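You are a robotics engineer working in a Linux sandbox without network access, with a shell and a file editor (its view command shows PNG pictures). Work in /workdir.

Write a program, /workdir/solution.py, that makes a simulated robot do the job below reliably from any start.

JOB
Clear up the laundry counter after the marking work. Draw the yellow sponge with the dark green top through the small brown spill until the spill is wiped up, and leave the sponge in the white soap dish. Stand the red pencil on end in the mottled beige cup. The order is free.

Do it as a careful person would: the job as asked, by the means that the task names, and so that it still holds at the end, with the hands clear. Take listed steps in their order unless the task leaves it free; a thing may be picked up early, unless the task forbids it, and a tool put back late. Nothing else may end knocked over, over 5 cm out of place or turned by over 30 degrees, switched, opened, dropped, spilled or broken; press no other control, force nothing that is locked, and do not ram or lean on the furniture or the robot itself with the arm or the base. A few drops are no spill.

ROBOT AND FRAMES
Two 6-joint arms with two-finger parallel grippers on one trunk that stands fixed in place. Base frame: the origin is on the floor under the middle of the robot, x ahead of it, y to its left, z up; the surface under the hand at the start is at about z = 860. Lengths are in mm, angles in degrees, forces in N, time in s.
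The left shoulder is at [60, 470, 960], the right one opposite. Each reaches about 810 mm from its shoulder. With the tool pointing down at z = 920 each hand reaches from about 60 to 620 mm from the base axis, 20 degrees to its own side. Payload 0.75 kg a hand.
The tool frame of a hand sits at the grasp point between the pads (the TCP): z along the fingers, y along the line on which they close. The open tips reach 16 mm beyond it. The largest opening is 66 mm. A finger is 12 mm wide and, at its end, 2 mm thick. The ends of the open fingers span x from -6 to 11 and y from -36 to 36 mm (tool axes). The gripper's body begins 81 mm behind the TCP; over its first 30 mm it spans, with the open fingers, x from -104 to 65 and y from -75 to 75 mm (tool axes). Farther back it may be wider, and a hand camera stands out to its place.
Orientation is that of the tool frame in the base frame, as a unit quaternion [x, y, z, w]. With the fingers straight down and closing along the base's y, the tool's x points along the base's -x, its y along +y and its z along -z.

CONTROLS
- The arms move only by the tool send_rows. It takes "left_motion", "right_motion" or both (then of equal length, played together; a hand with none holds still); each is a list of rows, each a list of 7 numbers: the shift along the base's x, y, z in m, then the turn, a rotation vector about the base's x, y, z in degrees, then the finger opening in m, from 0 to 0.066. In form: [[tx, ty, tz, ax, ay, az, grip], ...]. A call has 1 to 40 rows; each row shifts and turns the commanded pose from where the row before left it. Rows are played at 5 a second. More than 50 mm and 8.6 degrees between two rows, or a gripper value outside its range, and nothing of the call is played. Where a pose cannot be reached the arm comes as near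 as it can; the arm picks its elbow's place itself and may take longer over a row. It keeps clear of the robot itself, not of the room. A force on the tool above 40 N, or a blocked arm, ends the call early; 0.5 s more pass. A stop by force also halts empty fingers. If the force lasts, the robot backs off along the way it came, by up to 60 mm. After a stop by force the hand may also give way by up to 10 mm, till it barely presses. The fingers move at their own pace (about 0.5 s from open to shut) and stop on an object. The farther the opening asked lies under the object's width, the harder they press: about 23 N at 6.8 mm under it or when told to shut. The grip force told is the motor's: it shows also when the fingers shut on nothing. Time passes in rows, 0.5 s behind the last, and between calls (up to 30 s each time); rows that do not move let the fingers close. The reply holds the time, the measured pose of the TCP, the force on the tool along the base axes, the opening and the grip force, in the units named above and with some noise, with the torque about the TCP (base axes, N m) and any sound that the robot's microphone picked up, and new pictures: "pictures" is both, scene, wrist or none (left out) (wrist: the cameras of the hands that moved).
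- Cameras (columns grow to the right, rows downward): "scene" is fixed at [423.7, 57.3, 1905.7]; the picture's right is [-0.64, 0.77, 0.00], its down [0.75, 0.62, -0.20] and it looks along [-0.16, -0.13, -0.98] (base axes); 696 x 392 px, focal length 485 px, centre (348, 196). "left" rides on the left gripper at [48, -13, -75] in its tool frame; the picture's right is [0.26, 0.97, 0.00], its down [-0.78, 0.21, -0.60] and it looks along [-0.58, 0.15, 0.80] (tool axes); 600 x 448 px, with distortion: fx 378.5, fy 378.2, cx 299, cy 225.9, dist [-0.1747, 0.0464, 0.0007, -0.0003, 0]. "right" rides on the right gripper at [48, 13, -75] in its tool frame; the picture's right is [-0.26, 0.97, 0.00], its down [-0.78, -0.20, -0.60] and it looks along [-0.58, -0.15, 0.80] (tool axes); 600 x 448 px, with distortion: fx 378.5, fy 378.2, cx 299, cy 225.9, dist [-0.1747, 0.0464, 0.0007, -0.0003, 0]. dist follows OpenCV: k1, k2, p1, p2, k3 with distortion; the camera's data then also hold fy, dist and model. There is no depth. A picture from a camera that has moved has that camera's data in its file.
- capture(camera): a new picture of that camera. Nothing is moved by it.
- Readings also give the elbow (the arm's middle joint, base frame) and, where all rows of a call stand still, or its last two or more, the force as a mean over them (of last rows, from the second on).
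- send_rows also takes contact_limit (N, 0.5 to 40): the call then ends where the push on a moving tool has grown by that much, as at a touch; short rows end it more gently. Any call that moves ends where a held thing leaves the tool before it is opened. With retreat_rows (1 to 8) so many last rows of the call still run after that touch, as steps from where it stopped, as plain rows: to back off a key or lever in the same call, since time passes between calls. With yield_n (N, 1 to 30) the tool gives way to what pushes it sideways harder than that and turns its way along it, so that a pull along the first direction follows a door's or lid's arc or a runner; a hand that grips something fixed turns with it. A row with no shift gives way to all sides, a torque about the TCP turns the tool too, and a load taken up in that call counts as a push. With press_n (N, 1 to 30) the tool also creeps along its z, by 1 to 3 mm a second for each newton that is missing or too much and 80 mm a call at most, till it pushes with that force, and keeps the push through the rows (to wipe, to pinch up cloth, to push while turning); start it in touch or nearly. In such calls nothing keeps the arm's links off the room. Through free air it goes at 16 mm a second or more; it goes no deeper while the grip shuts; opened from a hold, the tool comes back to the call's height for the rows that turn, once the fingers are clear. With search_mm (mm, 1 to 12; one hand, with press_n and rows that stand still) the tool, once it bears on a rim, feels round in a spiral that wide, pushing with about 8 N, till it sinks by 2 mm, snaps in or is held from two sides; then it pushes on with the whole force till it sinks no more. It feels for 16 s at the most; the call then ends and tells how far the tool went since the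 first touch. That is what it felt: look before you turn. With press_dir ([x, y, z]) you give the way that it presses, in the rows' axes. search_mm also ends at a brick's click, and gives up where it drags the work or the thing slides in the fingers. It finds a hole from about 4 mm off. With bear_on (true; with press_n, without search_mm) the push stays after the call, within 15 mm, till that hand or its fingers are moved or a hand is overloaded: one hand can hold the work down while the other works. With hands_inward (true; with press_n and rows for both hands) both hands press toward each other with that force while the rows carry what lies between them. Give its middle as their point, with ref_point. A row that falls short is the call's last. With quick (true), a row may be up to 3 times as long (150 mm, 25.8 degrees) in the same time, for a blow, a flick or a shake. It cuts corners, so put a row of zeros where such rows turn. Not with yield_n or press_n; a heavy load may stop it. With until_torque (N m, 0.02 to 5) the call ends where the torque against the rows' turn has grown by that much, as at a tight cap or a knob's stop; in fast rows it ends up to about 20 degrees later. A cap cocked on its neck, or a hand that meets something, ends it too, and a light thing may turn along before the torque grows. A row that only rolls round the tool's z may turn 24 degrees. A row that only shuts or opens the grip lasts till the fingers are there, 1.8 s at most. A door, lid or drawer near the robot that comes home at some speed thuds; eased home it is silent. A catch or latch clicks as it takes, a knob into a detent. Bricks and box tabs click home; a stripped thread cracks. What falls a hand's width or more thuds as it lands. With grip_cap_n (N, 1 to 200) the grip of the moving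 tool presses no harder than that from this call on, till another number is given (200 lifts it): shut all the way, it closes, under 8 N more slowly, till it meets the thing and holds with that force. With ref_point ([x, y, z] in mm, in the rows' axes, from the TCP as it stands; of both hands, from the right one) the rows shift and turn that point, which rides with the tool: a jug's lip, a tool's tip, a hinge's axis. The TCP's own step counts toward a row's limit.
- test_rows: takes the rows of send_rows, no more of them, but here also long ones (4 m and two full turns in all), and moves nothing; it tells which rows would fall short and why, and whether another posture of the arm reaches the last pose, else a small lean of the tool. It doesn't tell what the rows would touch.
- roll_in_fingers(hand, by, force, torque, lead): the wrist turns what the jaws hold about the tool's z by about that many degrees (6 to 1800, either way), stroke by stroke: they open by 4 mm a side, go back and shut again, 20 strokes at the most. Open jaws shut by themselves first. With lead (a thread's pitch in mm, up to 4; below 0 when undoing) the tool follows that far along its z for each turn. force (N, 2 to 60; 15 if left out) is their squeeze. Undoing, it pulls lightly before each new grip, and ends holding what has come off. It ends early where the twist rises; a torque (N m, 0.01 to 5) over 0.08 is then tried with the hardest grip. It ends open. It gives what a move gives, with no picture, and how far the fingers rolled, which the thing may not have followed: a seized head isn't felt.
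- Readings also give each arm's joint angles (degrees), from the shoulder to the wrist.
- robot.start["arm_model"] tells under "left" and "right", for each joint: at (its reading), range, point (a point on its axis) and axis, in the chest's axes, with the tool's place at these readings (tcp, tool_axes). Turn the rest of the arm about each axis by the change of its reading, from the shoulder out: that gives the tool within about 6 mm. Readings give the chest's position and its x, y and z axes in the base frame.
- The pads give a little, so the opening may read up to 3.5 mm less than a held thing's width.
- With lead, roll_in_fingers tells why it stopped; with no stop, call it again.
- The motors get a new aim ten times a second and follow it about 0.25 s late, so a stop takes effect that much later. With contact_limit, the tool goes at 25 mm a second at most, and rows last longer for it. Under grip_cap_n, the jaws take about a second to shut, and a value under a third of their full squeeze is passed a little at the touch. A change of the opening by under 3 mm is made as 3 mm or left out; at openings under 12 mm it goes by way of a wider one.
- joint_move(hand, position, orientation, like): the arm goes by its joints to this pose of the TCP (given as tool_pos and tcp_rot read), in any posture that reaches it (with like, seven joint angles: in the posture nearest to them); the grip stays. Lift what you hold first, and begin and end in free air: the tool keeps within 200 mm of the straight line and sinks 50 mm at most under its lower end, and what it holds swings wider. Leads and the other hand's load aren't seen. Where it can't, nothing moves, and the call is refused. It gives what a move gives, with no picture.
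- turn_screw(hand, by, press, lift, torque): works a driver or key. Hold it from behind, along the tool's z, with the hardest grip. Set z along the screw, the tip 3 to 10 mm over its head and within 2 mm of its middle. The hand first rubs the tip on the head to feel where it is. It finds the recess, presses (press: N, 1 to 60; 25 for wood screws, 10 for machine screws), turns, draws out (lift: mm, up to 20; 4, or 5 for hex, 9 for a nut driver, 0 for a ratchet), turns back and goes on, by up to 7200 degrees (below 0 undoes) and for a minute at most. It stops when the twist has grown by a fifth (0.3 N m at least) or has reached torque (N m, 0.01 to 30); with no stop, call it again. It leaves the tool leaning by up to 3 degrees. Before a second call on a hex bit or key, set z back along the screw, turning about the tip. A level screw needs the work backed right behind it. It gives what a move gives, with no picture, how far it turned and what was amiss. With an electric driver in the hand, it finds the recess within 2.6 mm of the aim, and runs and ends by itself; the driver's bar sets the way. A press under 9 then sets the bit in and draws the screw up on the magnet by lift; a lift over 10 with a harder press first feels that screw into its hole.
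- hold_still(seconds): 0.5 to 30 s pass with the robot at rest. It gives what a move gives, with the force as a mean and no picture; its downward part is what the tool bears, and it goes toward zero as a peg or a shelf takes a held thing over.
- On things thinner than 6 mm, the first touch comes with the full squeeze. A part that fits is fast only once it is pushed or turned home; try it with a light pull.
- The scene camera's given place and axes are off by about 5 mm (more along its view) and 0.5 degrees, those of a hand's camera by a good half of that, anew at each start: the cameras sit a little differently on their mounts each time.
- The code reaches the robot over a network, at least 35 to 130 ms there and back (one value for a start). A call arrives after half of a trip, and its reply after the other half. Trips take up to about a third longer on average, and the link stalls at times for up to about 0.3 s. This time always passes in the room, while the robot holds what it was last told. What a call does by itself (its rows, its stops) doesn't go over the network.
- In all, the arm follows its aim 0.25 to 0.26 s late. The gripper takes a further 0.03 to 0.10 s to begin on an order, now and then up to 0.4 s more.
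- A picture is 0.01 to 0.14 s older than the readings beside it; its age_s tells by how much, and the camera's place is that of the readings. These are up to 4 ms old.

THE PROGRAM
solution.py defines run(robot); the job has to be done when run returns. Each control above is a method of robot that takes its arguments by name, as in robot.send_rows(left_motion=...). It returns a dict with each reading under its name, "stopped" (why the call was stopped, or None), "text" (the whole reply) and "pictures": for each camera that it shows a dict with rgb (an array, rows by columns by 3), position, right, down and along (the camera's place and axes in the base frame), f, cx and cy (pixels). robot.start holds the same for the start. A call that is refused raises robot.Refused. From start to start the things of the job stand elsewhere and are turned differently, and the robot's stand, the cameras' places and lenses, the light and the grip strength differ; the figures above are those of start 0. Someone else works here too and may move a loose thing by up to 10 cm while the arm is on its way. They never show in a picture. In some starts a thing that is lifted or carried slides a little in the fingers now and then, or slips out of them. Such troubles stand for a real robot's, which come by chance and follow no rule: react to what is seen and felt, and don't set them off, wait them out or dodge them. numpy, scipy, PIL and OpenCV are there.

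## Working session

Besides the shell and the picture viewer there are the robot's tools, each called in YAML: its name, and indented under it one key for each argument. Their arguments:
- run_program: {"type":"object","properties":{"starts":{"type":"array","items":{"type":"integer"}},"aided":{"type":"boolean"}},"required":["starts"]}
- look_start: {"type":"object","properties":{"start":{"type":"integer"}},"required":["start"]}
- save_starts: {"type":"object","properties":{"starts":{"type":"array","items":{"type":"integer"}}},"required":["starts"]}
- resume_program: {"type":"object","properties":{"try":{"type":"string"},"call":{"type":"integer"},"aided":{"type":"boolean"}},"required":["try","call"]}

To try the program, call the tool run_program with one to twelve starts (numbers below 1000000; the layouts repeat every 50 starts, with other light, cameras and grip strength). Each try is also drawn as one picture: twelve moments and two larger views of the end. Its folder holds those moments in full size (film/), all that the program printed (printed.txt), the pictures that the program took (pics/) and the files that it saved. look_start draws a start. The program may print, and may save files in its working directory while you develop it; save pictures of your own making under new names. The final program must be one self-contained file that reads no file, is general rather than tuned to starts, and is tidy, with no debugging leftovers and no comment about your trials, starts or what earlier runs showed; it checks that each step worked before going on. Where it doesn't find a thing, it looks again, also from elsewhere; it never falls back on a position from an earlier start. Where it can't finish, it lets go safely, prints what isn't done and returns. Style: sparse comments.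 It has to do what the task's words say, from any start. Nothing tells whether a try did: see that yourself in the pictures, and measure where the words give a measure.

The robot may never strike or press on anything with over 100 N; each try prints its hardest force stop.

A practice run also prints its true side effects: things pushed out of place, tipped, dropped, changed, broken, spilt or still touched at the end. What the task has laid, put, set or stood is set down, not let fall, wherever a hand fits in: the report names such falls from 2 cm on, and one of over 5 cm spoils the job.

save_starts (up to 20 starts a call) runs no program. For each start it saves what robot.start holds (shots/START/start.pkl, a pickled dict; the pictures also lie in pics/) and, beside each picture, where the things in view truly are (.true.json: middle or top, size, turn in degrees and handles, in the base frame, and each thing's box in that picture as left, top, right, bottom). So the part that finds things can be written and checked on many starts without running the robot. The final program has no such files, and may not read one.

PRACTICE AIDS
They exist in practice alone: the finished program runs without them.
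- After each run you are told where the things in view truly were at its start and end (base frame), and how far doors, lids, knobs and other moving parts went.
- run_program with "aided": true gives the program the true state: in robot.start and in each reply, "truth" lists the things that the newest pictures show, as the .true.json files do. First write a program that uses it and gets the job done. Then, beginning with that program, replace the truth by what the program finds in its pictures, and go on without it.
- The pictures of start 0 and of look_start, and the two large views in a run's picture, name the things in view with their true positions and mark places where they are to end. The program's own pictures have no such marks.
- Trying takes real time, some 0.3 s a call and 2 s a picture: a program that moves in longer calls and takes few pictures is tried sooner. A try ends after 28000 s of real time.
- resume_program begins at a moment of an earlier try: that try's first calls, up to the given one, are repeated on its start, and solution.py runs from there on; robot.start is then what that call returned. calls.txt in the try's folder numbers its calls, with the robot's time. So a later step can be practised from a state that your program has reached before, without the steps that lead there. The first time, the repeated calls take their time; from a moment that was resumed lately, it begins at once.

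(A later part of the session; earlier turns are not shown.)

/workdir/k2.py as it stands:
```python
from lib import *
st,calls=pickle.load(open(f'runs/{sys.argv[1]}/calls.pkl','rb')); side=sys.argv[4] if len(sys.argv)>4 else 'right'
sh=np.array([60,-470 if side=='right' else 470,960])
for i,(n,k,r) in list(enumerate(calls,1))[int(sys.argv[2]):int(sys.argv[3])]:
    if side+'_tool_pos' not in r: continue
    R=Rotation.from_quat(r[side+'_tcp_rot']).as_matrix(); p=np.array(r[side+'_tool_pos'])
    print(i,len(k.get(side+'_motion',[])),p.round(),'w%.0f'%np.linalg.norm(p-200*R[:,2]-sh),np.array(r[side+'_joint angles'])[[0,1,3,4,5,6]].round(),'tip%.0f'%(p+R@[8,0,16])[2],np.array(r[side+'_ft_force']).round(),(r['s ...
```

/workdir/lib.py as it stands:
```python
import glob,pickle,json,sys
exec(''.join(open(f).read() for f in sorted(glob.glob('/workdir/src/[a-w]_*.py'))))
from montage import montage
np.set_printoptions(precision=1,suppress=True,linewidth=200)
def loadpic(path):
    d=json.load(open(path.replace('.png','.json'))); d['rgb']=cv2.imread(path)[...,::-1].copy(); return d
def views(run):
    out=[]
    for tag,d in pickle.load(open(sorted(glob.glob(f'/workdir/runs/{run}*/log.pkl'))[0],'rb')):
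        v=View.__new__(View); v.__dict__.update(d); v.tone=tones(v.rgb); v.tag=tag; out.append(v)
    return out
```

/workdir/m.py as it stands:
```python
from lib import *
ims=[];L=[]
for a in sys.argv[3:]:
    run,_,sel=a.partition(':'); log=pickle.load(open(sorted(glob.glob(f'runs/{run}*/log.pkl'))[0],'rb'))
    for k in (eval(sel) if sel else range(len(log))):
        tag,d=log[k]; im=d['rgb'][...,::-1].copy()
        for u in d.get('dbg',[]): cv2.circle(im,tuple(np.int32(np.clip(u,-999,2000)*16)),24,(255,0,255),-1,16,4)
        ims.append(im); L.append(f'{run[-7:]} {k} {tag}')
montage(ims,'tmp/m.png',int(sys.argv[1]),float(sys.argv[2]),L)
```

run_program:
  starts: [25,1,35,6,8,10,11,13,14,15]

```text
start 25: the program ran to its end; ended at 541 s after 216 calls; force stops 0; side effects: bath sponge tipped; bath sponge is still touched; picture: runs/024_start25/film.png
truly, at the start (base frame, mm): sponge middle [496.0, -44.0, 876.0]; soap dish middle [596.0, -112.0, 868.0], turned -88.0 degrees; eye pencil middle [364.0, 77.0, 864.0], turned -180.0 degrees; brush cup middle [385.0, 263.0, 905.0], turned 65.0 degrees; ultrasonic cleaner start button middle [521.0, 370.0, 909.0], slid to -0.0 (shut 0.0, open 4.0); ultrasonic cleaner lid middle [608.0, 410.0, 984.0], turned to -0.0 degrees (shut 0.0, open 105.0); green wiping cloth middle [412.0, -372.0, 863.0], its own corners [[313.0, -268.0, 863.0], [307.0, -466.0, 863.0], [506.0, -472.0, 864.0], [512.0, -275.0, 865.0]], 100% lying open; ultrasonic cleaner middle [592.0, 410.0, 920.0], turned -90.0 degrees
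truly, at the end (base frame, mm): sponge middle [211.0, -470.0, 1134.0]; soap dish middle [596.0, -112.0, 868.0], turned -88.0 degrees; eye pencil middle [365.0, 79.0, 864.0], turned -180.0 degrees; brush cup middle [385.0, 263.0, 905.0], turned 65.0 degrees; green wiping cloth middle [412.0, -372.0, 863.0], its own corners [[313.0, -268.0, 863.0], [307.0, -466.0, 863.0], [506.0, -472.0, 864.0], [512.0, -275.0, 865.0]], 100% lying open; mixing cup middle [420.0, 650.0, 903.0], turned -90.0 degrees; ultrasonic cleaner start button middle [521.0, 370.0, 909.0], slid to -0.0 (shut 0.0, open 4.0); towel warmer door middle [577.0, -611.0, 1059.0], turned to 0.0 degrees (shut 0.0, open 110.0); ultrasonic cleaner lid middle [608.0, 410.0, 984.0], turned to -0.0 degrees (shut 0.0, open 105.0); ultrasonic cleaner middle [592.0, 410.0, 920.0], turned -90.0 degrees
truly, parts that move: ultrasonic cleaner start button slides from 0 (shut) to 4 (open) mm: -0 at the start, -0 to -0 on the way, -0 at the end; ultrasonic cleaner lid turns from 0 (shut) to 105 (open) degrees: -0 at the start, -0 to -0 on the way, -0 at the end; towel warmer door turns from 0 (shut) to 110 (open) degrees: 0 at the start, 0 to 0 on the way, 0 at the end; hand vacuum power button slides from 0 (shut) to 2 (open) mm: -0 at the start, -0 to -0 on the way, -0 at the end; battery charger spring contact slides from 0 (shut) to 4 (open) mm: -0 at the start, -0 to -0 on the way, -0 at the end; laundry chest top drawer slides from 0 (shut) to 420 (open) mm: 0 at the start, 0 to 0 on the way, 0 at the end; glass cleaner spray trigger turns from 0 (shut) to 24 (open) degrees: -0 at the start, -0 to -0 on the way, -0 at the end
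Trouble: the sponge clings to the fingers.
  * search
Trouble: the dish is not where it was.
  * search
Trouble: the dish is not where it was.
  * search
Trouble: the dish is not where it was.
  * search
Trouble: the dish is not where it was.
  * search
Trouble: the dish is not where it was.
Trouble: the cup is not where it was.
Trouble: the cup is not where it was.
Trouble: the cup is not where it was.
Trouble: the cup is not where it was.
Trouble: the cup is not where it was.
Trouble: the cup is not where it was.
Not done: leaving the sponge in the soap dish.
Not done: standing the pencil in the cup.
calls 216

start 1: the program ran to its end; ended at 420 s after 207 calls; force stops 0; side effects: none; picture: runs/024_start1/film.png
truly, at the start (base frame, mm): sponge middle [396.0, -84.0, 876.0]; soap dish middle [549.0, -108.0, 868.0], turned 129.0 degrees; eye pencil middle [455.0, 183.0, 864.0], turned -178.0 degrees; brush cup middle [536.0, 174.0, 905.0], turned 120.0 degrees; ultrasonic cleaner start button middle [571.0, 320.0, 909.0], slid to -0.0 (shut 0.0, open 4.0)
truly, at the end (base frame, mm): sponge middle [540.0, -110.0, 886.0]; soap dish middle [549.0, -108.0, 868.0], turned 129.0 degrees; eye pencil middle [534.0, 170.0, 933.0], turned 85.0 degrees; brush cup middle [536.0, 174.0, 905.0], turned 120.0 degrees; green wiping cloth middle [462.0, -422.0, 863.0], its own corners [[363.0, -318.0, 863.0], [357.0, -516.0, 863.0], [556.0, -522.0, 864.0], [562.0, -325.0, 865.0]], 100% lying open
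truly, parts that move: ultrasonic cleaner start button slides from 0 (shut) to 4 (open) mm: -0 at the start, -0 to -0 on the way, -0 at the end; ultrasonic cleaner lid turns from 0 (shut) to 105 (open) degrees: -0 at the start, -0 to -0 on the way, -0 at the end; towel warmer door turns from 0 (shut) to 110 (open) degrees: 0 at the start, 0 to 0 on the way, 0 at the end; battery charger spring contact slides from 0 (shut) to 4 (open) mm: -0 at the start, -0 to -0 on the way, -0 at the end; cleaning cupboard right door turns from 0 (shut) to 100 (open) degrees: 0 at the start, 0 to 0 on the way, 0 at the end; hand vacuum power button slides from 0 (shut) to 2 (open) mm: -0 at the start, -0 to -0 on the way, -0 at the end
  * nudge
  * nudge
  * nudge
  * nudge
  * nudge
  * nudge
Trouble: the sponge does not lie in the dish.
Trouble: the sponge is out of reach.
Trouble: the sponge is out of reach.
Trouble: the sponge is out of reach.
Trouble: the sponge is out of reach.
Trouble: the sponge is out of reach.
Not done: leaving the sponge in the soap dish.
calls 207

start 35: the program ran to its end; ended at 246 s after 122 calls; force stops 0; side effects: none; picture: runs/024_start35/film.png
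truly, at the start (base frame, mm): sponge middle [453.0, -164.0, 876.0]; soap dish middle [585.0, -150.0, 868.0], turned -170.0 degrees; eye pencil middle [438.0, 51.0, 864.0], turned -86.0 degrees; brush cup middle [547.0, 127.0, 905.0], turned 72.0 degrees; ultrasonic cleaner start button middle [571.0, 270.0, 909.0], slid to -0.0 (shut 0.0, open 4.0); green wiping cloth middle [462.0, -472.0, 863.0], its own corners [[363.0, -368.0, 863.0], [357.0, -566.0, 863.0], [556.0, -572.0, 864.0], [562.0, -375.0, 865.0]], 100% lying open
truly, at the end (base frame, mm): sponge middle [586.0, -152.0, 880.0]; soap dish middle [586.0, -155.0, 868.0], turned -168.0 degrees; eye pencil middle [546.0, 125.0, 933.0], turned 72.0 degrees; brush cup middle [547.0, 127.0, 905.0], turned 72.0 degrees; green wiping cloth middle [462.0, -472.0, 863.0], its own corners [[363.0, -368.0, 863.0], [357.0, -566.0, 863.0], [556.0, -572.0, 864.0], [562.0, -375.0, 865.0]], 100% lying open
truly, parts that move: ultrasonic cleaner start button slides from 0 (shut) to 4 (open) mm: -0 at the start, -0 to -0 on the way, -0 at the end; ultrasonic cleaner lid turns from 0 (shut) to 105 (open) degrees: -0 at the start, -0 to -0 on the way, -0 at the end; battery charger spring contact slides from 0 (shut) to 4 (open) mm: -0 at the start, -0 to -0 on the way, -0 at the end; hand vacuum power button slides from 0 (shut) to 2 (open) mm: -0 at the start, -0 to -0 on the way, -0 at the end; cleaning cupboard right door turns from 0 (shut) to 100 (open) degrees: 0 at the start, 0 to 0 on the way, 0 at the end
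Trouble: the dish has been moved.
Trouble: the dish has been moved.
calls 122

start 6: the program ran to its end; ended at 202 s after 99 calls; force stops 0; side effects: none; picture: runs/024_start6/film.png
truly, at the start (base frame, mm): sponge middle [374.0, -108.0, 876.0]; soap dish middle [545.0, -167.0, 868.0], turned 132.0 degrees; eye pencil middle [554.0, 151.0, 864.0], turned 170.0 degrees; brush cup middle [410.0, 325.0, 905.0], turned -165.0 degrees; ultrasonic cleaner start button middle [521.0, 370.0, 909.0], slid to -0.0 (shut 0.0, open 4.0); green wiping cloth middle [412.0, -372.0, 863.0], its own corners [[313.0, -268.0, 863.0], [307.0, -466.0, 863.0], [506.0, -472.0, 864.0], [512.0, -275.0, 865.0]], 100% lying open; ultrasonic cleaner lid middle [608.0, 410.0, 984.0], turned to -0.0 degrees (shut 0.0, open 105.0); battery charger middle [650.0, 150.0, 875.0], turned -90.0 degrees; ultrasonic cleaner middle [592.0, 410.0, 920.0], turned -90.0 degrees
truly, at the end (base frame, mm): sponge middle [548.0, -168.0, 880.0]; soap dish middle [545.0, -167.0, 868.0], turned 132.0 degrees; eye pencil middle [398.0, 310.0, 931.0], turned -165.0 degrees; brush cup middle [411.0, 325.0, 905.0], turned -166.0 degrees; green wiping cloth middle [412.0, -372.0, 863.0], its own corners [[313.0, -268.0, 863.0], [307.0, -466.0, 863.0], [506.0, -472.0, 864.0], [512.0, -275.0, 865.0]], 100% lying open; ultrasonic cleaner start button middle [521.0, 370.0, 909.0], slid to -0.0 (shut 0.0, open 4.0); towel warmer door middle [577.0, -611.0, 1059.0], turned to 0.0 degrees (shut 0.0, open 110.0); ultrasonic cleaner lid middle [608.0, 410.0, 984.0], turned to -0.0 degrees (shut 0.0, open 105.0); ultrasonic cleaner middle [592.0, 410.0, 920.0], turned -90.0 degrees
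truly, parts that move: ultrasonic cleaner start button slides from 0 (shut) to 4 (open) mm: -0 at the start, -0 to -0 on the way, -0 at the end; ultrasonic cleaner lid turns from 0 (shut) to 105 (open) degrees: -0 at the start, -0 to -0 on the way, -0 at the end; towel warmer door turns from 0 (shut) to 110 (open) degrees: 0 at the start, 0 to 0 on the way, 0 at the end; hand vacuum power button slides from 0 (shut) to 2 (open) mm: -0 at the start, -0 to -0 on the way, -0 at the end; cleaning cupboard right door turns from 0 (shut) to 100 (open) degrees: 0 at the start, 0 to 0 on the way, 0 at the end; battery charger spring contact slides from 0 (shut) to 4 (open) mm: -0 at the start, -0 to -0 on the way, -0 at the end
calls 99

start 8: the program ran to its end; ended at 208 s after 102 calls; force stops 0; side effects: none; picture: runs/024_start8/film.png
truly, at the start (base frame, mm): sponge middle [511.0, -101.0, 876.0]; soap dish middle [602.0, -253.0, 868.0], turned 15.0 degrees; eye pencil middle [434.0, 99.0, 864.0], turned 88.0 degrees; brush cup middle [380.0, 189.0, 905.0], turned 35.0 degrees; ultrasonic cleaner start button middle [521.0, 320.0, 909.0], slid to -0.0 (shut 0.0, open 4.0); green wiping cloth middle [412.0, -422.0, 863.0], its own corners [[313.0, -318.0, 863.0], [307.0, -516.0, 863.0], [506.0, -522.0, 864.0], [512.0, -325.0, 865.0]], 100% lying open
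truly, at the end (base frame, mm): sponge middle [604.0, -252.0, 880.0]; soap dish middle [602.0, -253.0, 868.0], turned 15.0 degrees; eye pencil middle [381.0, 181.0, 923.0], turned -172.0 degrees; brush cup middle [380.0, 189.0, 905.0], turned 35.0 degrees; mixing cup middle [420.0, 600.0, 903.0], turned -90.0 degrees; green wiping cloth middle [412.0, -422.0, 863.0], its own corners [[313.0, -318.0, 863.0], [307.0, -516.0, 863.0], [506.0, -522.0, 864.0], [512.0, -325.0, 865.0]], 100% lying open; ultrasonic cleaner start button middle [521.0, 320.0, 909.0], slid to -0.0 (shut 0.0, open 4.0); towel warmer door middle [577.0, -661.0, 1059.0], turned to 0.0 degrees (shut 0.0, open 110.0); ultrasonic cleaner lid middle [608.0, 360.0, 984.0], turned to -0.0 degrees (shut 0.0, open 105.0); ultrasonic cleaner middle [592.0, 360.0, 920.0], turned -90.0 degrees
truly, parts that move: ultrasonic cleaner start button slides from 0 (shut) to 4 (open) mm: -0 at the start, -0 to -0 on the way, -0 at the end; ultrasonic cleaner lid turns from 0 (shut) to 105 (open) degrees: -0 at the start, -0 to -0 on the way, -0 at the end; towel warmer door turns from 0 (shut) to 110 (open) degrees: 0 at the start, 0 to 0 on the way, 0 at the end; hand vacuum power button slides from 0 (shut) to 2 (open) mm: -0 at the start, -0 to -0 on the way, -0 at the end; battery charger spring contact slides from 0 (shut) to 4 (open) mm: -0 at the start, -0 to -0 on the way, -0 at the end
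calls 102

start 10: the program ran to its end; ended at 560 s after 252 calls; force stops 0; side effects: bath sponge tipped; bath sponge was laid on the spill, not wiped over it; picture: runs/024_start10/film.png
truly, at the start (base frame, mm): sponge middle [449.0, -217.0, 876.0]; soap dish middle [574.0, -246.0, 868.0], turned -76.0 degrees; eye pencil middle [377.0, 57.0, 864.0], turned -163.0 degrees; brush cup middle [428.0, 185.0, 905.0], turned 113.0 degrees; green wiping cloth middle [412.0, -422.0, 863.0], its own corners [[313.0, -318.0, 863.0], [307.0, -516.0, 863.0], [506.0, -522.0, 864.0], [512.0, -325.0, 865.0]], 100% lying open; ultrasonic cleaner start button middle [521.0, 320.0, 909.0], slid to -0.0 (shut 0.0, open 4.0); ultrasonic cleaner lid middle [608.0, 360.0, 984.0], turned to -0.0 degrees (shut 0.0, open 105.0)
truly, at the end (base frame, mm): sponge middle [447.0, -206.0, 893.0]; soap dish middle [574.0, -246.0, 868.0], turned -76.0 degrees; eye pencil middle [397.0, 233.0, 923.0], turned -175.0 degrees; brush cup middle [395.0, 240.0, 905.0], turned 107.0 degrees; mixing cup middle [420.0, 600.0, 903.0], turned -90.0 degrees; green wiping cloth middle [412.0, -422.0, 863.0], its own corners [[313.0, -318.0, 863.0], [307.0, -516.0, 863.0], [506.0, -522.0, 864.0], [512.0, -325.0, 865.0]], 100% lying open; ultrasonic cleaner start button middle [521.0, 320.0, 909.0], slid to -0.0 (shut 0.0, open 4.0); towel warmer door middle [577.0, -661.0, 1059.0], turned to 0.0 degrees (shut 0.0, open 110.0); ultrasonic cleaner lid middle [608.0, 360.0, 984.0], turned to -0.0 degrees (shut 0.0, open 105.0)
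truly, parts that move: ultrasonic cleaner start button slides from 0 (shut) to 4 (open) mm: -0 at the start, -0 to -0 on the way, -0 at the end; ultrasonic cleaner lid turns from 0 (shut) to 105 (open) degrees: -0 at the start, -0 to -0 on the way, -0 at the end; towel warmer door turns from 0 (shut) to 110 (open) degrees: 0 at the start, 0 to 0 on the way, 0 at the end; hand vacuum power button slides from 0 (shut) to 2 (open) mm: -0 at the start, -0 to -0 on the way, -0 at the end; mending chest top drawer slides from 0 (shut) to 420 (open) mm: 0 at the start, 0 to 0 on the way, 0 at the end; battery charger spring contact slides from 0 (shut) to 4 (open) mm: -0 at the start, -0 to -0 on the way, -0 at the end; cleaning cupboard right door turns from 0 (shut) to 100 (open) degrees: 0 at the start, 0 to 0 on the way, 0 at the end; sensor soap dispenser switch turns from -11 (shut) to 11 (open) degrees: -11 at the start, -11 to -11 on the way, -11 at the end
Trouble: the sponge left the fingers.
  * search
Trouble: the sponge is not where it was.
  * search
Trouble: the sponge is not where it was.
  * search
Trouble: the sponge is not where it was.
  * search
Trouble: the sponge is not where it was.
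  * search
Trouble: the sponge is not where it was.
  * search
Trouble: the sponge is not where it was.
  * search
Trouble: the sponge is not where it was.
  * search
Trouble: the sponge is not where it was.
  * search
Trouble: the sponge is not where it was.
  * search
Trouble: the sponge is not where it was.
  * search
Trouble: the sponge is not where it was.
Trouble: the cup is not where it was.
Not done: wiping up the spill.
Not done: leaving the sponge in the soap dish.
calls 252

start 11: the program ran to its end; ended at 241 s after 118 calls; force stops 1, the hardest at 47 N; side effects: none; picture: runs/024_start11/film.png
truly, at the start (base frame, mm): sponge middle [523.0, -86.0, 876.0]; soap dish middle [589.0, -214.0, 868.0], turned -24.0 degrees; eye pencil middle [433.0, 217.0, 864.0], turned 172.0 degrees; brush cup middle [499.0, 197.0, 905.0], turned 5.0 degrees; ultrasonic cleaner start button middle [571.0, 320.0, 909.0], slid to -0.0 (shut 0.0, open 4.0)
truly, at the end (base frame, mm): sponge middle [590.0, -211.0, 880.0]; soap dish middle [589.0, -214.0, 868.0], turned -24.0 degrees; eye pencil middle [586.0, 219.0, 933.0], turned 96.0 degrees; brush cup middle [580.0, 218.0, 905.0], turned 6.0 degrees; mixing cup middle [470.0, 600.0, 903.0], turned -90.0 degrees; green wiping cloth middle [462.0, -422.0, 863.0], its own corners [[363.0, -318.0, 863.0], [357.0, -516.0, 863.0], [556.0, -522.0, 864.0], [562.0, -325.0, 865.0]], 100% lying open; ultrasonic cleaner start button middle [571.0, 320.0, 909.0], slid to -0.0 (shut 0.0, open 4.0)
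truly, parts that move: ultrasonic cleaner start button slides from 0 (shut) to 4 (open) mm: -0 at the start, -0 to -0 on the way, -0 at the end; ultrasonic cleaner lid turns from 0 (shut) to 105 (open) degrees: -0 at the start, -0 to -0 on the way, -0 at the end; towel warmer door turns from 0 (shut) to 110 (open) degrees: 0 at the start, 0 to 0 on the way, 0 at the end; hand vacuum power button slides from 0 (shut) to 2 (open) mm: -0 at the start, -0 to -0 on the way, -0 at the end; battery charger spring contact slides from 0 (shut) to 4 (open) mm: -0 at the start, -0 to -0 on the way, -0 at the end; cleaning cupboard right door turns from 0 (shut) to 100 (open) degrees: 0 at the start, 0 to 0 on the way, 0 at the end; laundry chest top drawer slides from 0 (shut) to 420 (open) mm: 0 at the start, 0 to 0 on the way, 0 at the end
   !! 87 [] stopped in row 1 (left hand): the force on the tool passed its limit at 47 N (the readings are from after the 
Trouble: the cup is not where it was.
calls 118

start 13: the program ran to its end; ended at 207 s after 107 calls; force stops 0; side effects: none; picture: runs/024_start13/film.png
truly, at the start (base frame, mm): sponge middle [342.0, -104.0, 876.0]; soap dish middle [482.0, -234.0, 868.0], turned 142.0 degrees; eye pencil middle [343.0, 38.0, 864.0], turned -119.0 degrees; brush cup middle [536.0, 199.0, 905.0], turned 1.0 degrees; ultrasonic cleaner start button middle [521.0, 320.0, 909.0], slid to -0.0 (shut 0.0, open 4.0); ultrasonic cleaner lid middle [608.0, 360.0, 984.0], turned to -0.0 degrees (shut 0.0, open 105.0); green wiping cloth middle [412.0, -422.0, 863.0], its own corners [[313.0, -318.0, 863.0], [307.0, -516.0, 863.0], [506.0, -522.0, 864.0], [512.0, -325.0, 865.0]], 100% lying open
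truly, at the end (base frame, mm): sponge middle [480.0, -235.0, 880.0]; soap dish middle [482.0, -234.0, 868.0], turned 142.0 degrees; eye pencil middle [543.0, 196.0, 923.0], turned -124.0 degrees; brush cup middle [536.0, 199.0, 905.0], turned 1.0 degrees; mixing cup middle [420.0, 600.0, 903.0], turned -90.0 degrees; green wiping cloth middle [412.0, -422.0, 863.0], its own corners [[313.0, -318.0, 863.0], [307.0, -516.0, 863.0], [506.0, -522.0, 864.0], [512.0, -325.0, 865.0]], 100% lying open; ultrasonic cleaner start button middle [521.0, 320.0, 909.0], slid to -0.0 (shut 0.0, open 4.0); towel warmer door middle [577.0, -661.0, 1059.0], turned to 0.0 degrees (shut 0.0, open 110.0); ultrasonic cleaner lid middle [608.0, 360.0, 984.0], turned to -0.0 degrees (shut 0.0, open 105.0)
truly, parts that move: ultrasonic cleaner start button slides from 0 (shut) to 4 (open) mm: -0 at the start, -0 to -0 on the way, -0 at the end; ultrasonic cleaner lid turns from 0 (shut) to 105 (open) degrees: -0 at the start, -0 to -0 on the way, -0 at the end; towel warmer door turns from 0 (shut) to 110 (open) degrees: 0 at the start, 0 to 0 on the way, 0 at the end; battery charger spring contact slides from 0 (shut) to 4 (open) mm: -0 at the start, -0 to -0 on the way, -0 at the end; cleaning cupboard right door turns from 0 (shut) to 100 (open) degrees: 0 at the start, 0 to 0 on the way, 0 at the end; hand vacuum power button slides from 0 (shut) to 2 (open) mm: -0 at the start, -0 to -0 on the way, -0 at the end
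calls 107

start 14: the program ran to its end; ended at 211 s after 105 calls; force stops 0; side effects: none; picture: runs/024_start14/film.png
truly, at the start (base frame, mm): sponge middle [335.0, -81.0, 876.0]; soap dish middle [464.0, -96.0, 868.0], turned -10.0 degrees; eye pencil middle [344.0, 193.0, 864.0], turned -61.0 degrees; brush cup middle [505.0, 179.0, 905.0], turned -130.0 degrees; ultrasonic cleaner start button middle [521.0, 320.0, 909.0], slid to -0.0 (shut 0.0, open 4.0); ultrasonic cleaner lid middle [608.0, 360.0, 984.0], turned to -0.0 degrees (shut 0.0, open 105.0); green wiping cloth middle [412.0, -422.0, 863.0], its own corners [[313.0, -318.0, 863.0], [307.0, -516.0, 863.0], [506.0, -522.0, 864.0], [512.0, -325.0, 865.0]], 100% lying open
truly, at the end (base frame, mm): sponge middle [463.0, -98.0, 880.0]; soap dish middle [464.0, -96.0, 868.0], turned -10.0 degrees; eye pencil middle [510.0, 171.0, 923.0], turned -34.0 degrees; brush cup middle [505.0, 179.0, 905.0], turned -130.0 degrees; mixing cup middle [420.0, 600.0, 903.0], turned -90.0 degrees; green wiping cloth middle [412.0, -422.0, 863.0], its own corners [[313.0, -318.0, 863.0], [307.0, -516.0, 863.0], [506.0, -522.0, 864.0], [512.0, -325.0, 865.0]], 100% lying open; ultrasonic cleaner start button middle [521.0, 320.0, 909.0], slid to -0.0 (shut 0.0, open 4.0); towel warmer door middle [577.0, -661.0, 1059.0], turned to 0.0 degrees (shut 0.0, open 110.0); ultrasonic cleaner lid middle [608.0, 360.0, 984.0], turned to -0.0 degrees (shut 0.0, open 105.0)
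truly, parts that move: ultrasonic cleaner start button slides from 0 (shut) to 4 (open) mm: -0 at the start, -0 to -0 on the way, -0 at the end; ultrasonic cleaner lid turns from 0 (shut) to 105 (open) degrees: -0 at the start, -0 to -0 on the way, -0 at the end; towel warmer door turns from 0 (shut) to 110 (open) degrees: 0 at the start, 0 to 0 on the way, 0 at the end; battery charger spring contact slides from 0 (shut) to 4 (open) mm: -0 at the start, -0 to -0 on the way, -0 at the end; hand vacuum power button slides from 0 (shut) to 2 (open) mm: -0 at the start, -0 to -0 on the way, -0 at the end
calls 105

start 15: the program ran to its end; ended at 561 s after 238 calls; force stops 0; side effects: bath sponge is still touched; picture: runs/024_start15/film.png
truly, at the start (base frame, mm): sponge middle [309.0, -44.0, 876.0]; soap dish middle [610.0, -244.0, 868.0], turned -95.0 degrees; eye pencil middle [435.0, 128.0, 864.0], turned -125.0 degrees; brush cup middle [329.0, 255.0, 905.0], turned -91.0 degrees; ultrasonic cleaner start button middle [521.0, 320.0, 909.0], slid to -0.0 (shut 0.0, open 4.0)
truly, at the end (base frame, mm): sponge middle [215.0, -470.0, 1132.0]; soap dish middle [610.0, -244.0, 868.0], turned -95.0 degrees; eye pencil middle [435.0, 130.0, 864.0], turned -125.0 degrees; brush cup middle [329.0, 255.0, 905.0], turned -91.0 degrees; green wiping cloth middle [412.0, -422.0, 863.0], its own corners [[313.0, -318.0, 863.0], [307.0, -516.0, 863.0], [506.0, -522.0, 864.0], [512.0, -325.0, 865.0]], 100% lying open; mixing cup middle [420.0, 600.0, 903.0], turned -90.0 degrees; towel warmer door middle [577.0, -661.0, 1059.0], turned to 0.0 degrees (shut 0.0, open 110.0); ultrasonic cleaner lid middle [608.0, 360.0, 984.0],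 turned to -0.0 degrees (shut 0.0, open 105.0)
truly, parts that move: ultrasonic cleaner start button slides from 0 (shut) to 4 (open) mm: -0 at the start, -0 to -0 on the way, -0 at the end; ultrasonic cleaner lid turns from 0 (shut) to 105 (open) degrees: -0 at the start, -0 to -0 on the way, -0 at the end; towel warmer door turns from 0 (shut) to 110 (open) degrees: 0 at the start, 0 to 0 on the way, 0 at the end; battery charger spring contact slides from 0 (shut) to 4 (open) mm: -0 at the start, -0 to -0 on the way, -0 at the end; cleaning cupboard left door turns from 0 (shut) to 100 (open) degrees: 0 at the start, 0 to 0 on the way, 0 at the end; sensor soap dispenser switch turns from -11 (shut) to 11 (open) degrees: -11 at the start, -11 to -11 on the way, -11 at the end; laundry chest top drawer slides from 0 (shut) to 420 (open) mm: 0 at the start, 0 to 0 on the way, 0 at the end; glass cleaner spray trigger turns from 0 (shut) to 24 (open) degrees: -0 at the start, -0 to -0 on the way, -0 at the end
Trouble: the sponge clings to the fingers.
  * search
Trouble: the sponge is nowhere to be seen.
  * search
Trouble: the sponge is nowhere to be seen.
  * search
Trouble: the sponge is nowhere to be seen.
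  * search
Trouble: the sponge is nowhere to be seen.
  * search
Trouble: the sponge is nowhere to be seen.
Trouble: the cup is not where it was.
Trouble: the cup is not where it was.
Trouble: the cup is not where it was.
Trouble: the cup is not where it was.
Trouble: the cup is not where it was.
Trouble: the cup is not where it was.
Not done: leaving the sponge in the soap dish.
Not done: standing the pencil in the cup.
calls 238
```

```bash
cd /workdir; for s in 25 15 10; do echo == $s; head -48 runs/024_start$s/notes.txt | sed 's/np.float64//g; s/array//g' | cut -c1-150 | tail -38; done
```

```text
== 25
>> Wiping run call 12
>> Sponge take call 12
8 call 14 sight/glance/vantage right [ 496.4 -113.7  960.7] [-264.   15.] 66.0 0.1
     fit_sponge {'yaw': (96.71), 'score': (1.0), 'centre': ([492.8, -43. , 893.6]), 'tilt': ([0.9, 2.1, 0. ])}
9 call 16 sight/glance/vantage right [ 505.4 -121.6  955.7] [-264.   34.] 66.0 0.2
     fit_sponge {'yaw': (96.59), 'score': (1.0), 'centre': ([498.2, -42.1, 895.7]), 'tilt': ([ 1.2, -0.8, -0. ])}
   !! 24 [] stopped in row 3 (right hand): the held thing left the tool; the commanded pose is now the measured one
10 call 26 g/take/measure right [513.  -47.  920.3] [-263.   48.] 45.6 6.0
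     fit_held None
   !! 27 [] stopped in row 13 (right hand): the held thing left the tool; the commanded pose is now the measured one
11 call 33 g/run/measure right [523.5  23.3 917.8] [52. 48.] 45.6 5.6
     fit_held None
12 call 39 g/run/measure right [535.   33.8 915.4] [52. 48.] 45.6 6.0
     fit_held None
>> Sponge put_back call 39
>> Sponge let_go call 41
13 call 44 put_back/g/let_go right [470.4 -48.1 928.8] [-264.   47.] 66.0 0.1
     held shift [-2.7  1.1  0.8] [-0.7 -0.3 -1.4] 1.0
14 call 46 scene
>> Wiping done call 46
   done -> True
15 call 47 scene
>> Stowing done call 47
   done -> False
>> Stowing run call 47
16 call 49 sight/glance/vantage right [ 565.9 -202.3  976.7] [89. 19.] 66.0 0.1
     fit_dish {'yaw': (93.2), 'score': (0.94), 'centre': ([ 594.1, -112.8,  873.1]), 'tilt': ([ 0.2, -3.4, -0. ])}
17 call 51 sight/glance/vantage right [ 583.1 -181.6  947.7] [-266.   24.] 66.0 0.1
     fit_dish {'yaw': (93.09), 'score': (0.88), 'centre': ([ 592.2, -114.8,  879. ]), 'tilt': ([-0.4,  2.7, -0. ])}
>> Sponge take call 51
18 call 53 sight/glance/vantage right [ 470.2 -107.8  978.8] [-264.   12.] 66.0 0.0
     fit_sponge {'yaw': (95.17), 'score': (1.0), 'centre': ([460. , -45.7, 889.1]), 'tilt': ([-1.2,  1.6, -0. ])}
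19 call 55 sight/glance/vantage right [ 469.2 -121.1  955.4] [-265.   34.] 66.0 0.1
     fit_sponge {'yaw': (94.69), 'score': (1.0), 'centre': ([466.2, -41.6, 895.9]), 'tilt': ([ 1.1, -0.9, -0. ])}
   !! 62 [] stopped in row 1 (right hand): the held thing left the tool; the commanded pose is now the measured one
20 call 64 g/take/measure right [477.3 -45.5 927.4] [-265.   40.] 51.3 3.3
     held shift [-4.6 -0.1  0.8] [-0.1 -0.9  0.1] 0.58
21 call 66 g/run/measure right [ 590.6 -116.4  941.1] [-268.   47.] 51.3 3.5
== 15
>> Wiping run call 12
>> Sponge take call 12
8 call 14 sight/glance/vantage right [ 304.1 -104.7  970.2] [-263.   12.] 66.0 0.1
     fit_sponge {'yaw': (99.47), 'score': (1.0), 'centre': ([305.9, -44.8, 890.4]), 'tilt': ([-0.7,  1.1, -0. ])}
9 call 16 sight/glance/vantage right [ 319.  -122.3  954.7] [-261.   34.] 66.0 0.0
     fit_sponge {'yaw': (99.23), 'score': (0.96), 'centre': ([310.2, -40.5, 894.9]), 'tilt': ([ 1.5, -0.8, -0. ])}
   !! 22 [] stopped in row 2 (right hand): the held thing left the tool; the commanded pose is now the measured one
10 call 24 g/take/measure right [321.7 -44.9 921. ] [-261.   40.] 43.5 4.8
     fit_held None
11 call 29 g/run/measure right [538.4 -16.3 918.3] [64. 40.] 43.5 5.4
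     fit_held None
12 call 33 g/run/measure right [540.2  -1.1 921.1] [65. 40.] 43.5 5.6
     fit_held None
>> Sponge put_back call 33
>> Sponge let_go call 36
13 call 39 put_back/g/let_go right [321.5 -43.5 935.7] [-260.   40.] 65.6 0.1
     held shift [-0.7  0.9 -0.3] [-0.2 -0.1 -2.2] 1.0
14 call 41 scene
>> Wiping done call 41
   done -> True
15 call 42 scene
>> Stowing done call 42
   done -> False
>> Stowing run call 42
16 call 44 sight/glance/vantage right [ 578.7 -298.7  987.8] [84.  2.] 65.6 0.2
     fit_dish {'yaw': (87.4), 'score': (0.98), 'centre': ([ 605.9, -243.7,  873.5]), 'tilt': ([ 0.2, -1.5, -0. ])}
17 call 46 sight/glance/vantage right [ 594.4 -294.7  953.3] [87. 12.] 65.6 0.0
     fit_dish {'yaw': (87.34), 'score': (0.85), 'centre': ([ 606.3, -244.3,  879.2]), 'tilt': ([ 0. ,  1.4, -0. ])}
>> Sponge take call 46
18 call 48 sight/glance/vantage right [ 313.4 -102.2  982.4] [-264.   12.] 65.6 0.1
     fit_sponge {'yaw': (98.04), 'score': (1.0), 'centre': ([312.3, -43.2, 888.7]), 'tilt': ([-1.7,  0.8, -0. ])}
19 call 50 sight/glance/vantage right [ 321.  -104.8  952.8] [-262.   24.] 65.6 0.0
     fit_sponge {'yaw': (97.79), 'score': (1.0), 'centre': ([315.2, -39.6, 893.5]), 'tilt': ([ 0.9, -0.3, -0. ])}
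20 call 57 g/take/measure right [329.6 -37.9 927.6] [-262.   24.] 50.7 2.8
     held shift [-5.   0.  -2.1] [ 0.  -0.5  0.3] 0.91
21 call 59 g/run/measure right [ 604.9 -239.5  936.2] [87. 26.] 50.7 2.9
     held shift [-0.  0.  0.] [ 0.  -0.1 -0. ] 0.94
>> Sponge let_go call 67
== 10
>> Wiping run call 12
>> Sponge take call 12
8 call 14 sight/glance/vantage right [ 403.9 -265.4  970.3] [42. 11.] 65.9 0.0
     fit_sponge {'yaw': (38.76), 'score': (1.0), 'centre': ([ 449.5, -219.8,  887. ]), 'tilt': ([ 0.1,  2.8, -0. ])}
9 call 16 sight/glance/vantage right [ 391.6 -268.9  957. ] [39. 35.] 65.9 0.0
     fit_sponge {'yaw': (39.23), 'score': (1.0), 'centre': ([ 454.9, -218.3,  890.8]), 'tilt': ([1.1, 0.5, 0. ])}
10 call 28 g/take/measure right [ 445.4 -213.7  923.6] [40. 40.] 43.9 0.0
     fit_held None
TROUBLE the sponge left the fingers
>> Sponge recover call 28
11 call 33 scene
>> Wiping done call 33
   done -> False
>> Wiping run call 33
>> Counter search call 33
12 call 34 scene
13 call 36 find/g/search right [ 273.7 -351.9 1059.3] [-0.  4.] 65.9 0.1
14 call 38 find/g/search right [ 274.  -210.3 1057.1] [-0.  4.] 65.9 0.0
>> Sponge take call 39
15 call 41 sight/glance/vantage right [ 417.7 -278.8  970.4] [60. 11.] 65.9 0.1
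     fit_sponge None
TROUBLE the sponge is not where it was
>> Sponge recover call 41
16 call 46 scene
>> Wiping done call 46
   done -> False
>> Wiping run call 46
>> Counter search call 46
17 call 47 scene
18 call 49 find/g/search right [ 274.1 -350.3 1058.7] [-0.  4.] 65.9 0.1
19 call 51 find/g/search right [ 274.5 -210.2 1057.3] [-0.  4.] 65.9 0.0
>> Sponge take call 52
20 call 54 sight/glance/vantage right [ 417.7 -278.5  969.4] [60. 11.] 65.9 0.1
     fit_sponge None
TROUBLE the sponge is not where it was
>> Sponge recover call 54
21 call 59 scene
>> Wiping done call 59
```

```bash
cd /workdir && sed -n 48,66p runs/024_start25/notes.txt | cut -c1-150; sed -n 48,66p runs/024_start15/notes.txt | cut -c1-150; python3 m.py 4 0.8 "024_start25:[20,21,22,23]" "024_start15:[21,22,23,25]" "024_start10:[9,10,11,15]"; python3 k2.py 024_start25 63 84;  python3 k2.py 024_start15 57 80; python3 k2.py 024_start10 15 31
```

```text
21 call 66 g/run/measure right [ 590.6 -116.4  941.1] [-268.   47.] 51.3 3.5
     held shift [-0.4  0.2  0.7] [-0.2 -0.8  0.4] 0.71
>> Sponge let_go call 69
22 call 72 run/g/let_go right [ 585.1 -115.   938.5] [-267.   44.] 66.0 0.1
     fit_held None
23 call 77 run/g/let_go right [ 591.6 -114.   956.5] [-268.   45.] 66.0 0.3
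     fit_held None
24 call 82 run/g/let_go right [ 591.3 -113.8  952.7] [-268.   45.] 66.0 0.1
     fit_held None
25 call 87 run/g/let_go right [ 592.9 -113.6  957.7] [-268.   46.] 66.0 0.1
     fit_held None
TROUBLE the sponge clings to the fingers
>> Sponge recover call 89
26 call 94 scene
>> Stowing done call 94
   done -> False
>> Stowing run call 94
>> Counter search call 94
27 call 95 scene
>> Sponge let_go call 67
22 call 70 run/g/let_go right [ 606.2 -240.2  958.5] [87. 27.] 65.6 0.5
     fit_held None
   !! 72 [] stopped in row 3 (right hand): the held thing left the tool; the commanded pose is now the measured one
23 call 75 run/g/let_go right [ 606.5 -238.9  957.9] [86. 27.] 66.0 0.1
     fit_held None
24 call 80 run/g/let_go right [ 605.9 -238.5  956. ] [87. 27.] 66.0 0.1
     fit_held None
   !! 82 [] stopped in row 2 (right hand): the held thing left the tool; the commanded pose is now the measured one
25 call 85 run/g/let_go right [ 606.2 -238.5  955.6] [87. 27.] 66.0 0.2
     fit_held None
   !! 87 [] stopped in row 3 (right hand): the held thing left the tool; the commanded pose is now the measured one
TROUBLE the sponge clings to the fingers
>> Sponge recover call 87
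26 call 92 scene
>> Stowing done call 92
   done -> False
>> Stowing run call 92
>> Counter search call 92
64 1 [477. -46. 930.] w534 [ 34.  38.  68.  43.  60. -78.] tip913 [-8. -4.  2.] 
65 5 [ 590. -116.  943.] w565 [ 22.  46.  54.  48.  63. -90.] tip926 [-22.  -8.   1.] 
66 1 [ 591. -116.  943.] w565 [ 22.  46.  54.  48.  63. -91.] tip927 [-23.  -8.   0.] 
67 1 [ 591. -116.  926.] w573 [ 22.  49.  49.  44.  66. -86.] tip909 [-29. -12.  -3.] 
68 3 [ 591. -114.  915.] w571 [ 22.  50.  50.  45.  64. -87.] tip898 [8. 1. 7.] 
69 1 [ 590. -116.  911.] w570 [ 22.  50.  51.  45.  64. -87.] tip894 [12.  4.  6.] 
70 3 [ 590. -116.  911.] w570 [ 22.  50.  51.  45.  64. -87.] tip894 [12.  5.  1.] 
71 11 [ 585. -115.  940.] w567 [ 22.  46.  53.  45.  64. -87.] tip923 [31. 12. -1.] 
72 1 [ 585. -115.  940.] w567 [ 22.  46.  53.  45.  64. -88.] tip924 [30. 13. -1.] 
73 4 [ 588. -116.  908.] w568 [ 22.  50.  52.  45.  64. -87.] tip891 [-26. -10.   1.] 
74 3 [ 590. -116.  908.] w569 [ 22.  50.  52.  45.  63. -87.] tip891 [-28. -10.  -1.] 
75 3 [ 590. -116.  908.] w569 [ 22.  50.  52.  45.  63. -87.] tip891 [1. 2. 4.] 
76 11 [ 592. -114.  958.] w571 [ 22.  46.  50.  45.  64. -87.] tip942 [28. 11. -1.] 
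77 1 [ 592. -114.  958.] w570 [ 22.  46.  50.  45.  64. -87.] tip942 [28. 11. -1.] 
78 6 [ 588. -119.  910.] w567 [ 22.  49.  53.  45.  64. -88.] tip893 [-14.  -6.   2.] 
79 3 [ 587. -118.  909.] w567 [ 22.  49.  52.  45.  64. -88.] tip892 [-12.  -5.   2.] 
80 3 [ 588. -118.  908.] w567 [ 22.  49.  52.  45.  64. -88.] tip891 [-1. -1.  3.] 
81 11 [ 591. -114.  954.] w570 [ 22.  46.  51.  46.  64. -87.] tip938 [27. 10. -1.] 
82 1 [ 591. -114.  955.] w570 [ 22.  46.  51.  46.  64. -87.] tip938 [25. 10. -2.] 
83 6 [ 589. -116.  912.] w567 [ 22.  49.  52.  45.  63. -88.] tip895 [6. 0. 6.] 
84 3 [ 589. -117.  909.] w567 [ 22.  49.  52.  45.  63. -88.] tip892 [-8. -3.  2.] 
58 13 [ 604. -240.  936.] w571 [ 15.  44.  50.  25.  76. -76.] tip918 [-28.  -7.  -4.] 
59 1 [ 605. -240.  936.] w572 [ 15.  44.  50.  25.  76. -76.] tip918 [-27.  -6.  -4.] 
60 1 [ 607. -241.  925.] w568 [ 15.  44.  52.  25.  74. -78.] tip907 [ 5. -0.  6.] 
61 1 [ 605. -240.  922.] w567 [ 15.  44.  53.  24.  73. -78.] tip904 [4. 0. 4.] 
62 1 [ 604. -240.  921.] w567 [ 15.  44.  53.  25.  74. -78.] tip903 [-24.  -5.  -4.] 
63 1 [ 606. -240.  925.] w569 [ 15.  44.  52.  25.  74. -77.] tip908 [-27.  -6.  -4.] 
64 1 [ 608. -241.  924.] w569 [ 15.  44.  52.  24.  74. -77.] tip906 [31.  8.  0.] 
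65 1 [ 606. -240.  924.] w566 [ 15.  44.  53.  25.  73. -77.] tip906 [13.  3. -4.] 
66 4 [ 604. -238.  911.] w562 [ 15.  44.  55.  25.  71. -79.] tip893 [-4. -0.  5.] 
67 1 [ 605. -239.  909.] w563 [ 15.  44.  55.  25.  71. -79.] tip891 [-25.  -6.  -1.] 
68 3 [ 605. -240.  906.] w563 [ 15.  44.  55.  25.  71. -79.] tip888 [-17.  -4.   0.] 
69 11 [ 606. -240.  958.] w565 [ 15.  40.  54.  26.  72. -78.] tip941 [31.  9.  3.] 
70 1 [ 606. -240.  959.] w565 [ 15.  40.  54.  26.  72. -78.] tip941 [30.  8.  3.] 
71 7 [ 604. -242.  908.] w561 [ 15.  44.  56.  25.  70. -79.] tip890 [5. 0. 6.] 
72 3 [ 604. -242.  906.] w561 [ 15.  44.  56.  25.  70. -79.] tip888 [8. 2. 2.] in row 3 (ri
73 3 [ 604. -242.  906.] w561 [ 15.  44.  56.  25.  70. -79.] tip888 [8. 1. 3.] 
74 11 [ 606. -239.  957.] w565 [ 15.  40.  53.  26.  72. -78.] tip939 [25.  8.  0.] 
75 1 [ 606. -239.  958.] w565 [ 15.  40.  53.  26.  72. -78.] tip940 [25.  6.  1.] 
76 7 [ 603. -242.  911.] w561 [ 15.  43.  56.  25.  71. -79.] tip893 [4. 0. 6.] 
77 3 [ 602. -242.  906.] w560 [ 15.  44.  56.  25.  70. -79.] tip888 [11.  2.  6.] 
78 3 [ 602. -242.  904.] w560 [ 15.  44.  56.  25.  70. -79.] tip887 [8. 1. 4.] 
79 11 [ 606. -239.  956.] w566 [ 15.  40.  53.  25.  73. -78.] tip938 [30.  9.  3.] 
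80 1 [ 606. -238.  956.] w565 [ 15.  40.  54.  26.  72. -78.] tip938 [30.  9.  2.] 
16 1 [ 392. -269.  954.] w326 [ 28.  -8. 126.  14.  31. -20.] tip936 [12.  6. -0.] 
17 4 [ 461. -235.  924.] w376 [ 19.  11. 114.  55.  35. -53.] tip908 [-11.  -3.   1.] 
18 1 [ 465. -235.  929.] w379 [ 18.  10. 114.  55.  36. -54.] tip913 [ 0.  2. -8.] 
19 1 [ 463. -234.  930.] w379 [ 19.  10. 114.  54.  36. -53.] tip914 [ 9.  2. -6.] 
20 1 [ 461. -234.  928.] w378 [ 19.  10. 114.  55.  36. -53.] tip912 [1. 1. 6.] 
21 3 [ 461. -234.  906.] w371 [ 19.  13. 116.  60.  34. -59.] tip889 [2. 1. 6.] 
22 1 [ 462. -235.  904.] w371 [ 18.  13. 116.  60.  33. -60.] tip888 [-7. -2.  3.] 
23 12 [ 447. -214.  893.] w352 [ 30.  11. 120.  36.  14. -40.] tip876 [-1. -3.  5.] 
24 1 [ 443. -213.  885.] w351 [ 30.  11. 120.  36.  14. -41.] tip868 [ 2. -2.  6.] 
25 1 [ 443. -214.  886.] w351 [ 30.  11. 120.  34.  14. -39.] tip869 [-0.  0. -8.] 
26 3 [ 444. -213.  887.] w352 [ 30.  11. 120.  34.  14. -38.] tip870 [-0.  2. -7.] 
27 1 [ 445. -214.  918.] w359 [ 30.   7. 119.  25.  18. -30.] tip900 [ 1.  0. -8.] 
28 1 [ 445. -214.  919.] w360 [ 30.   7. 118.  24.  18. -29.] tip902 [ -1.   1. -10.] 
29 2 [ 445. -214.  920.] w361 [ 30.   7. 118.  24.  19. -28.] tip902 [ 0. -0. -9.] 
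30 5 [ 446. -213.  963.] w379 [ 30.   3. 114.  17.  27. -21.] tip946 [ 0.  1. -9.] 
31 2 [ 446. -213.  964.] w379 [ 30.   3. 114.  17.  27. -21.] tip946 [ 2.  1. -8.] 
```

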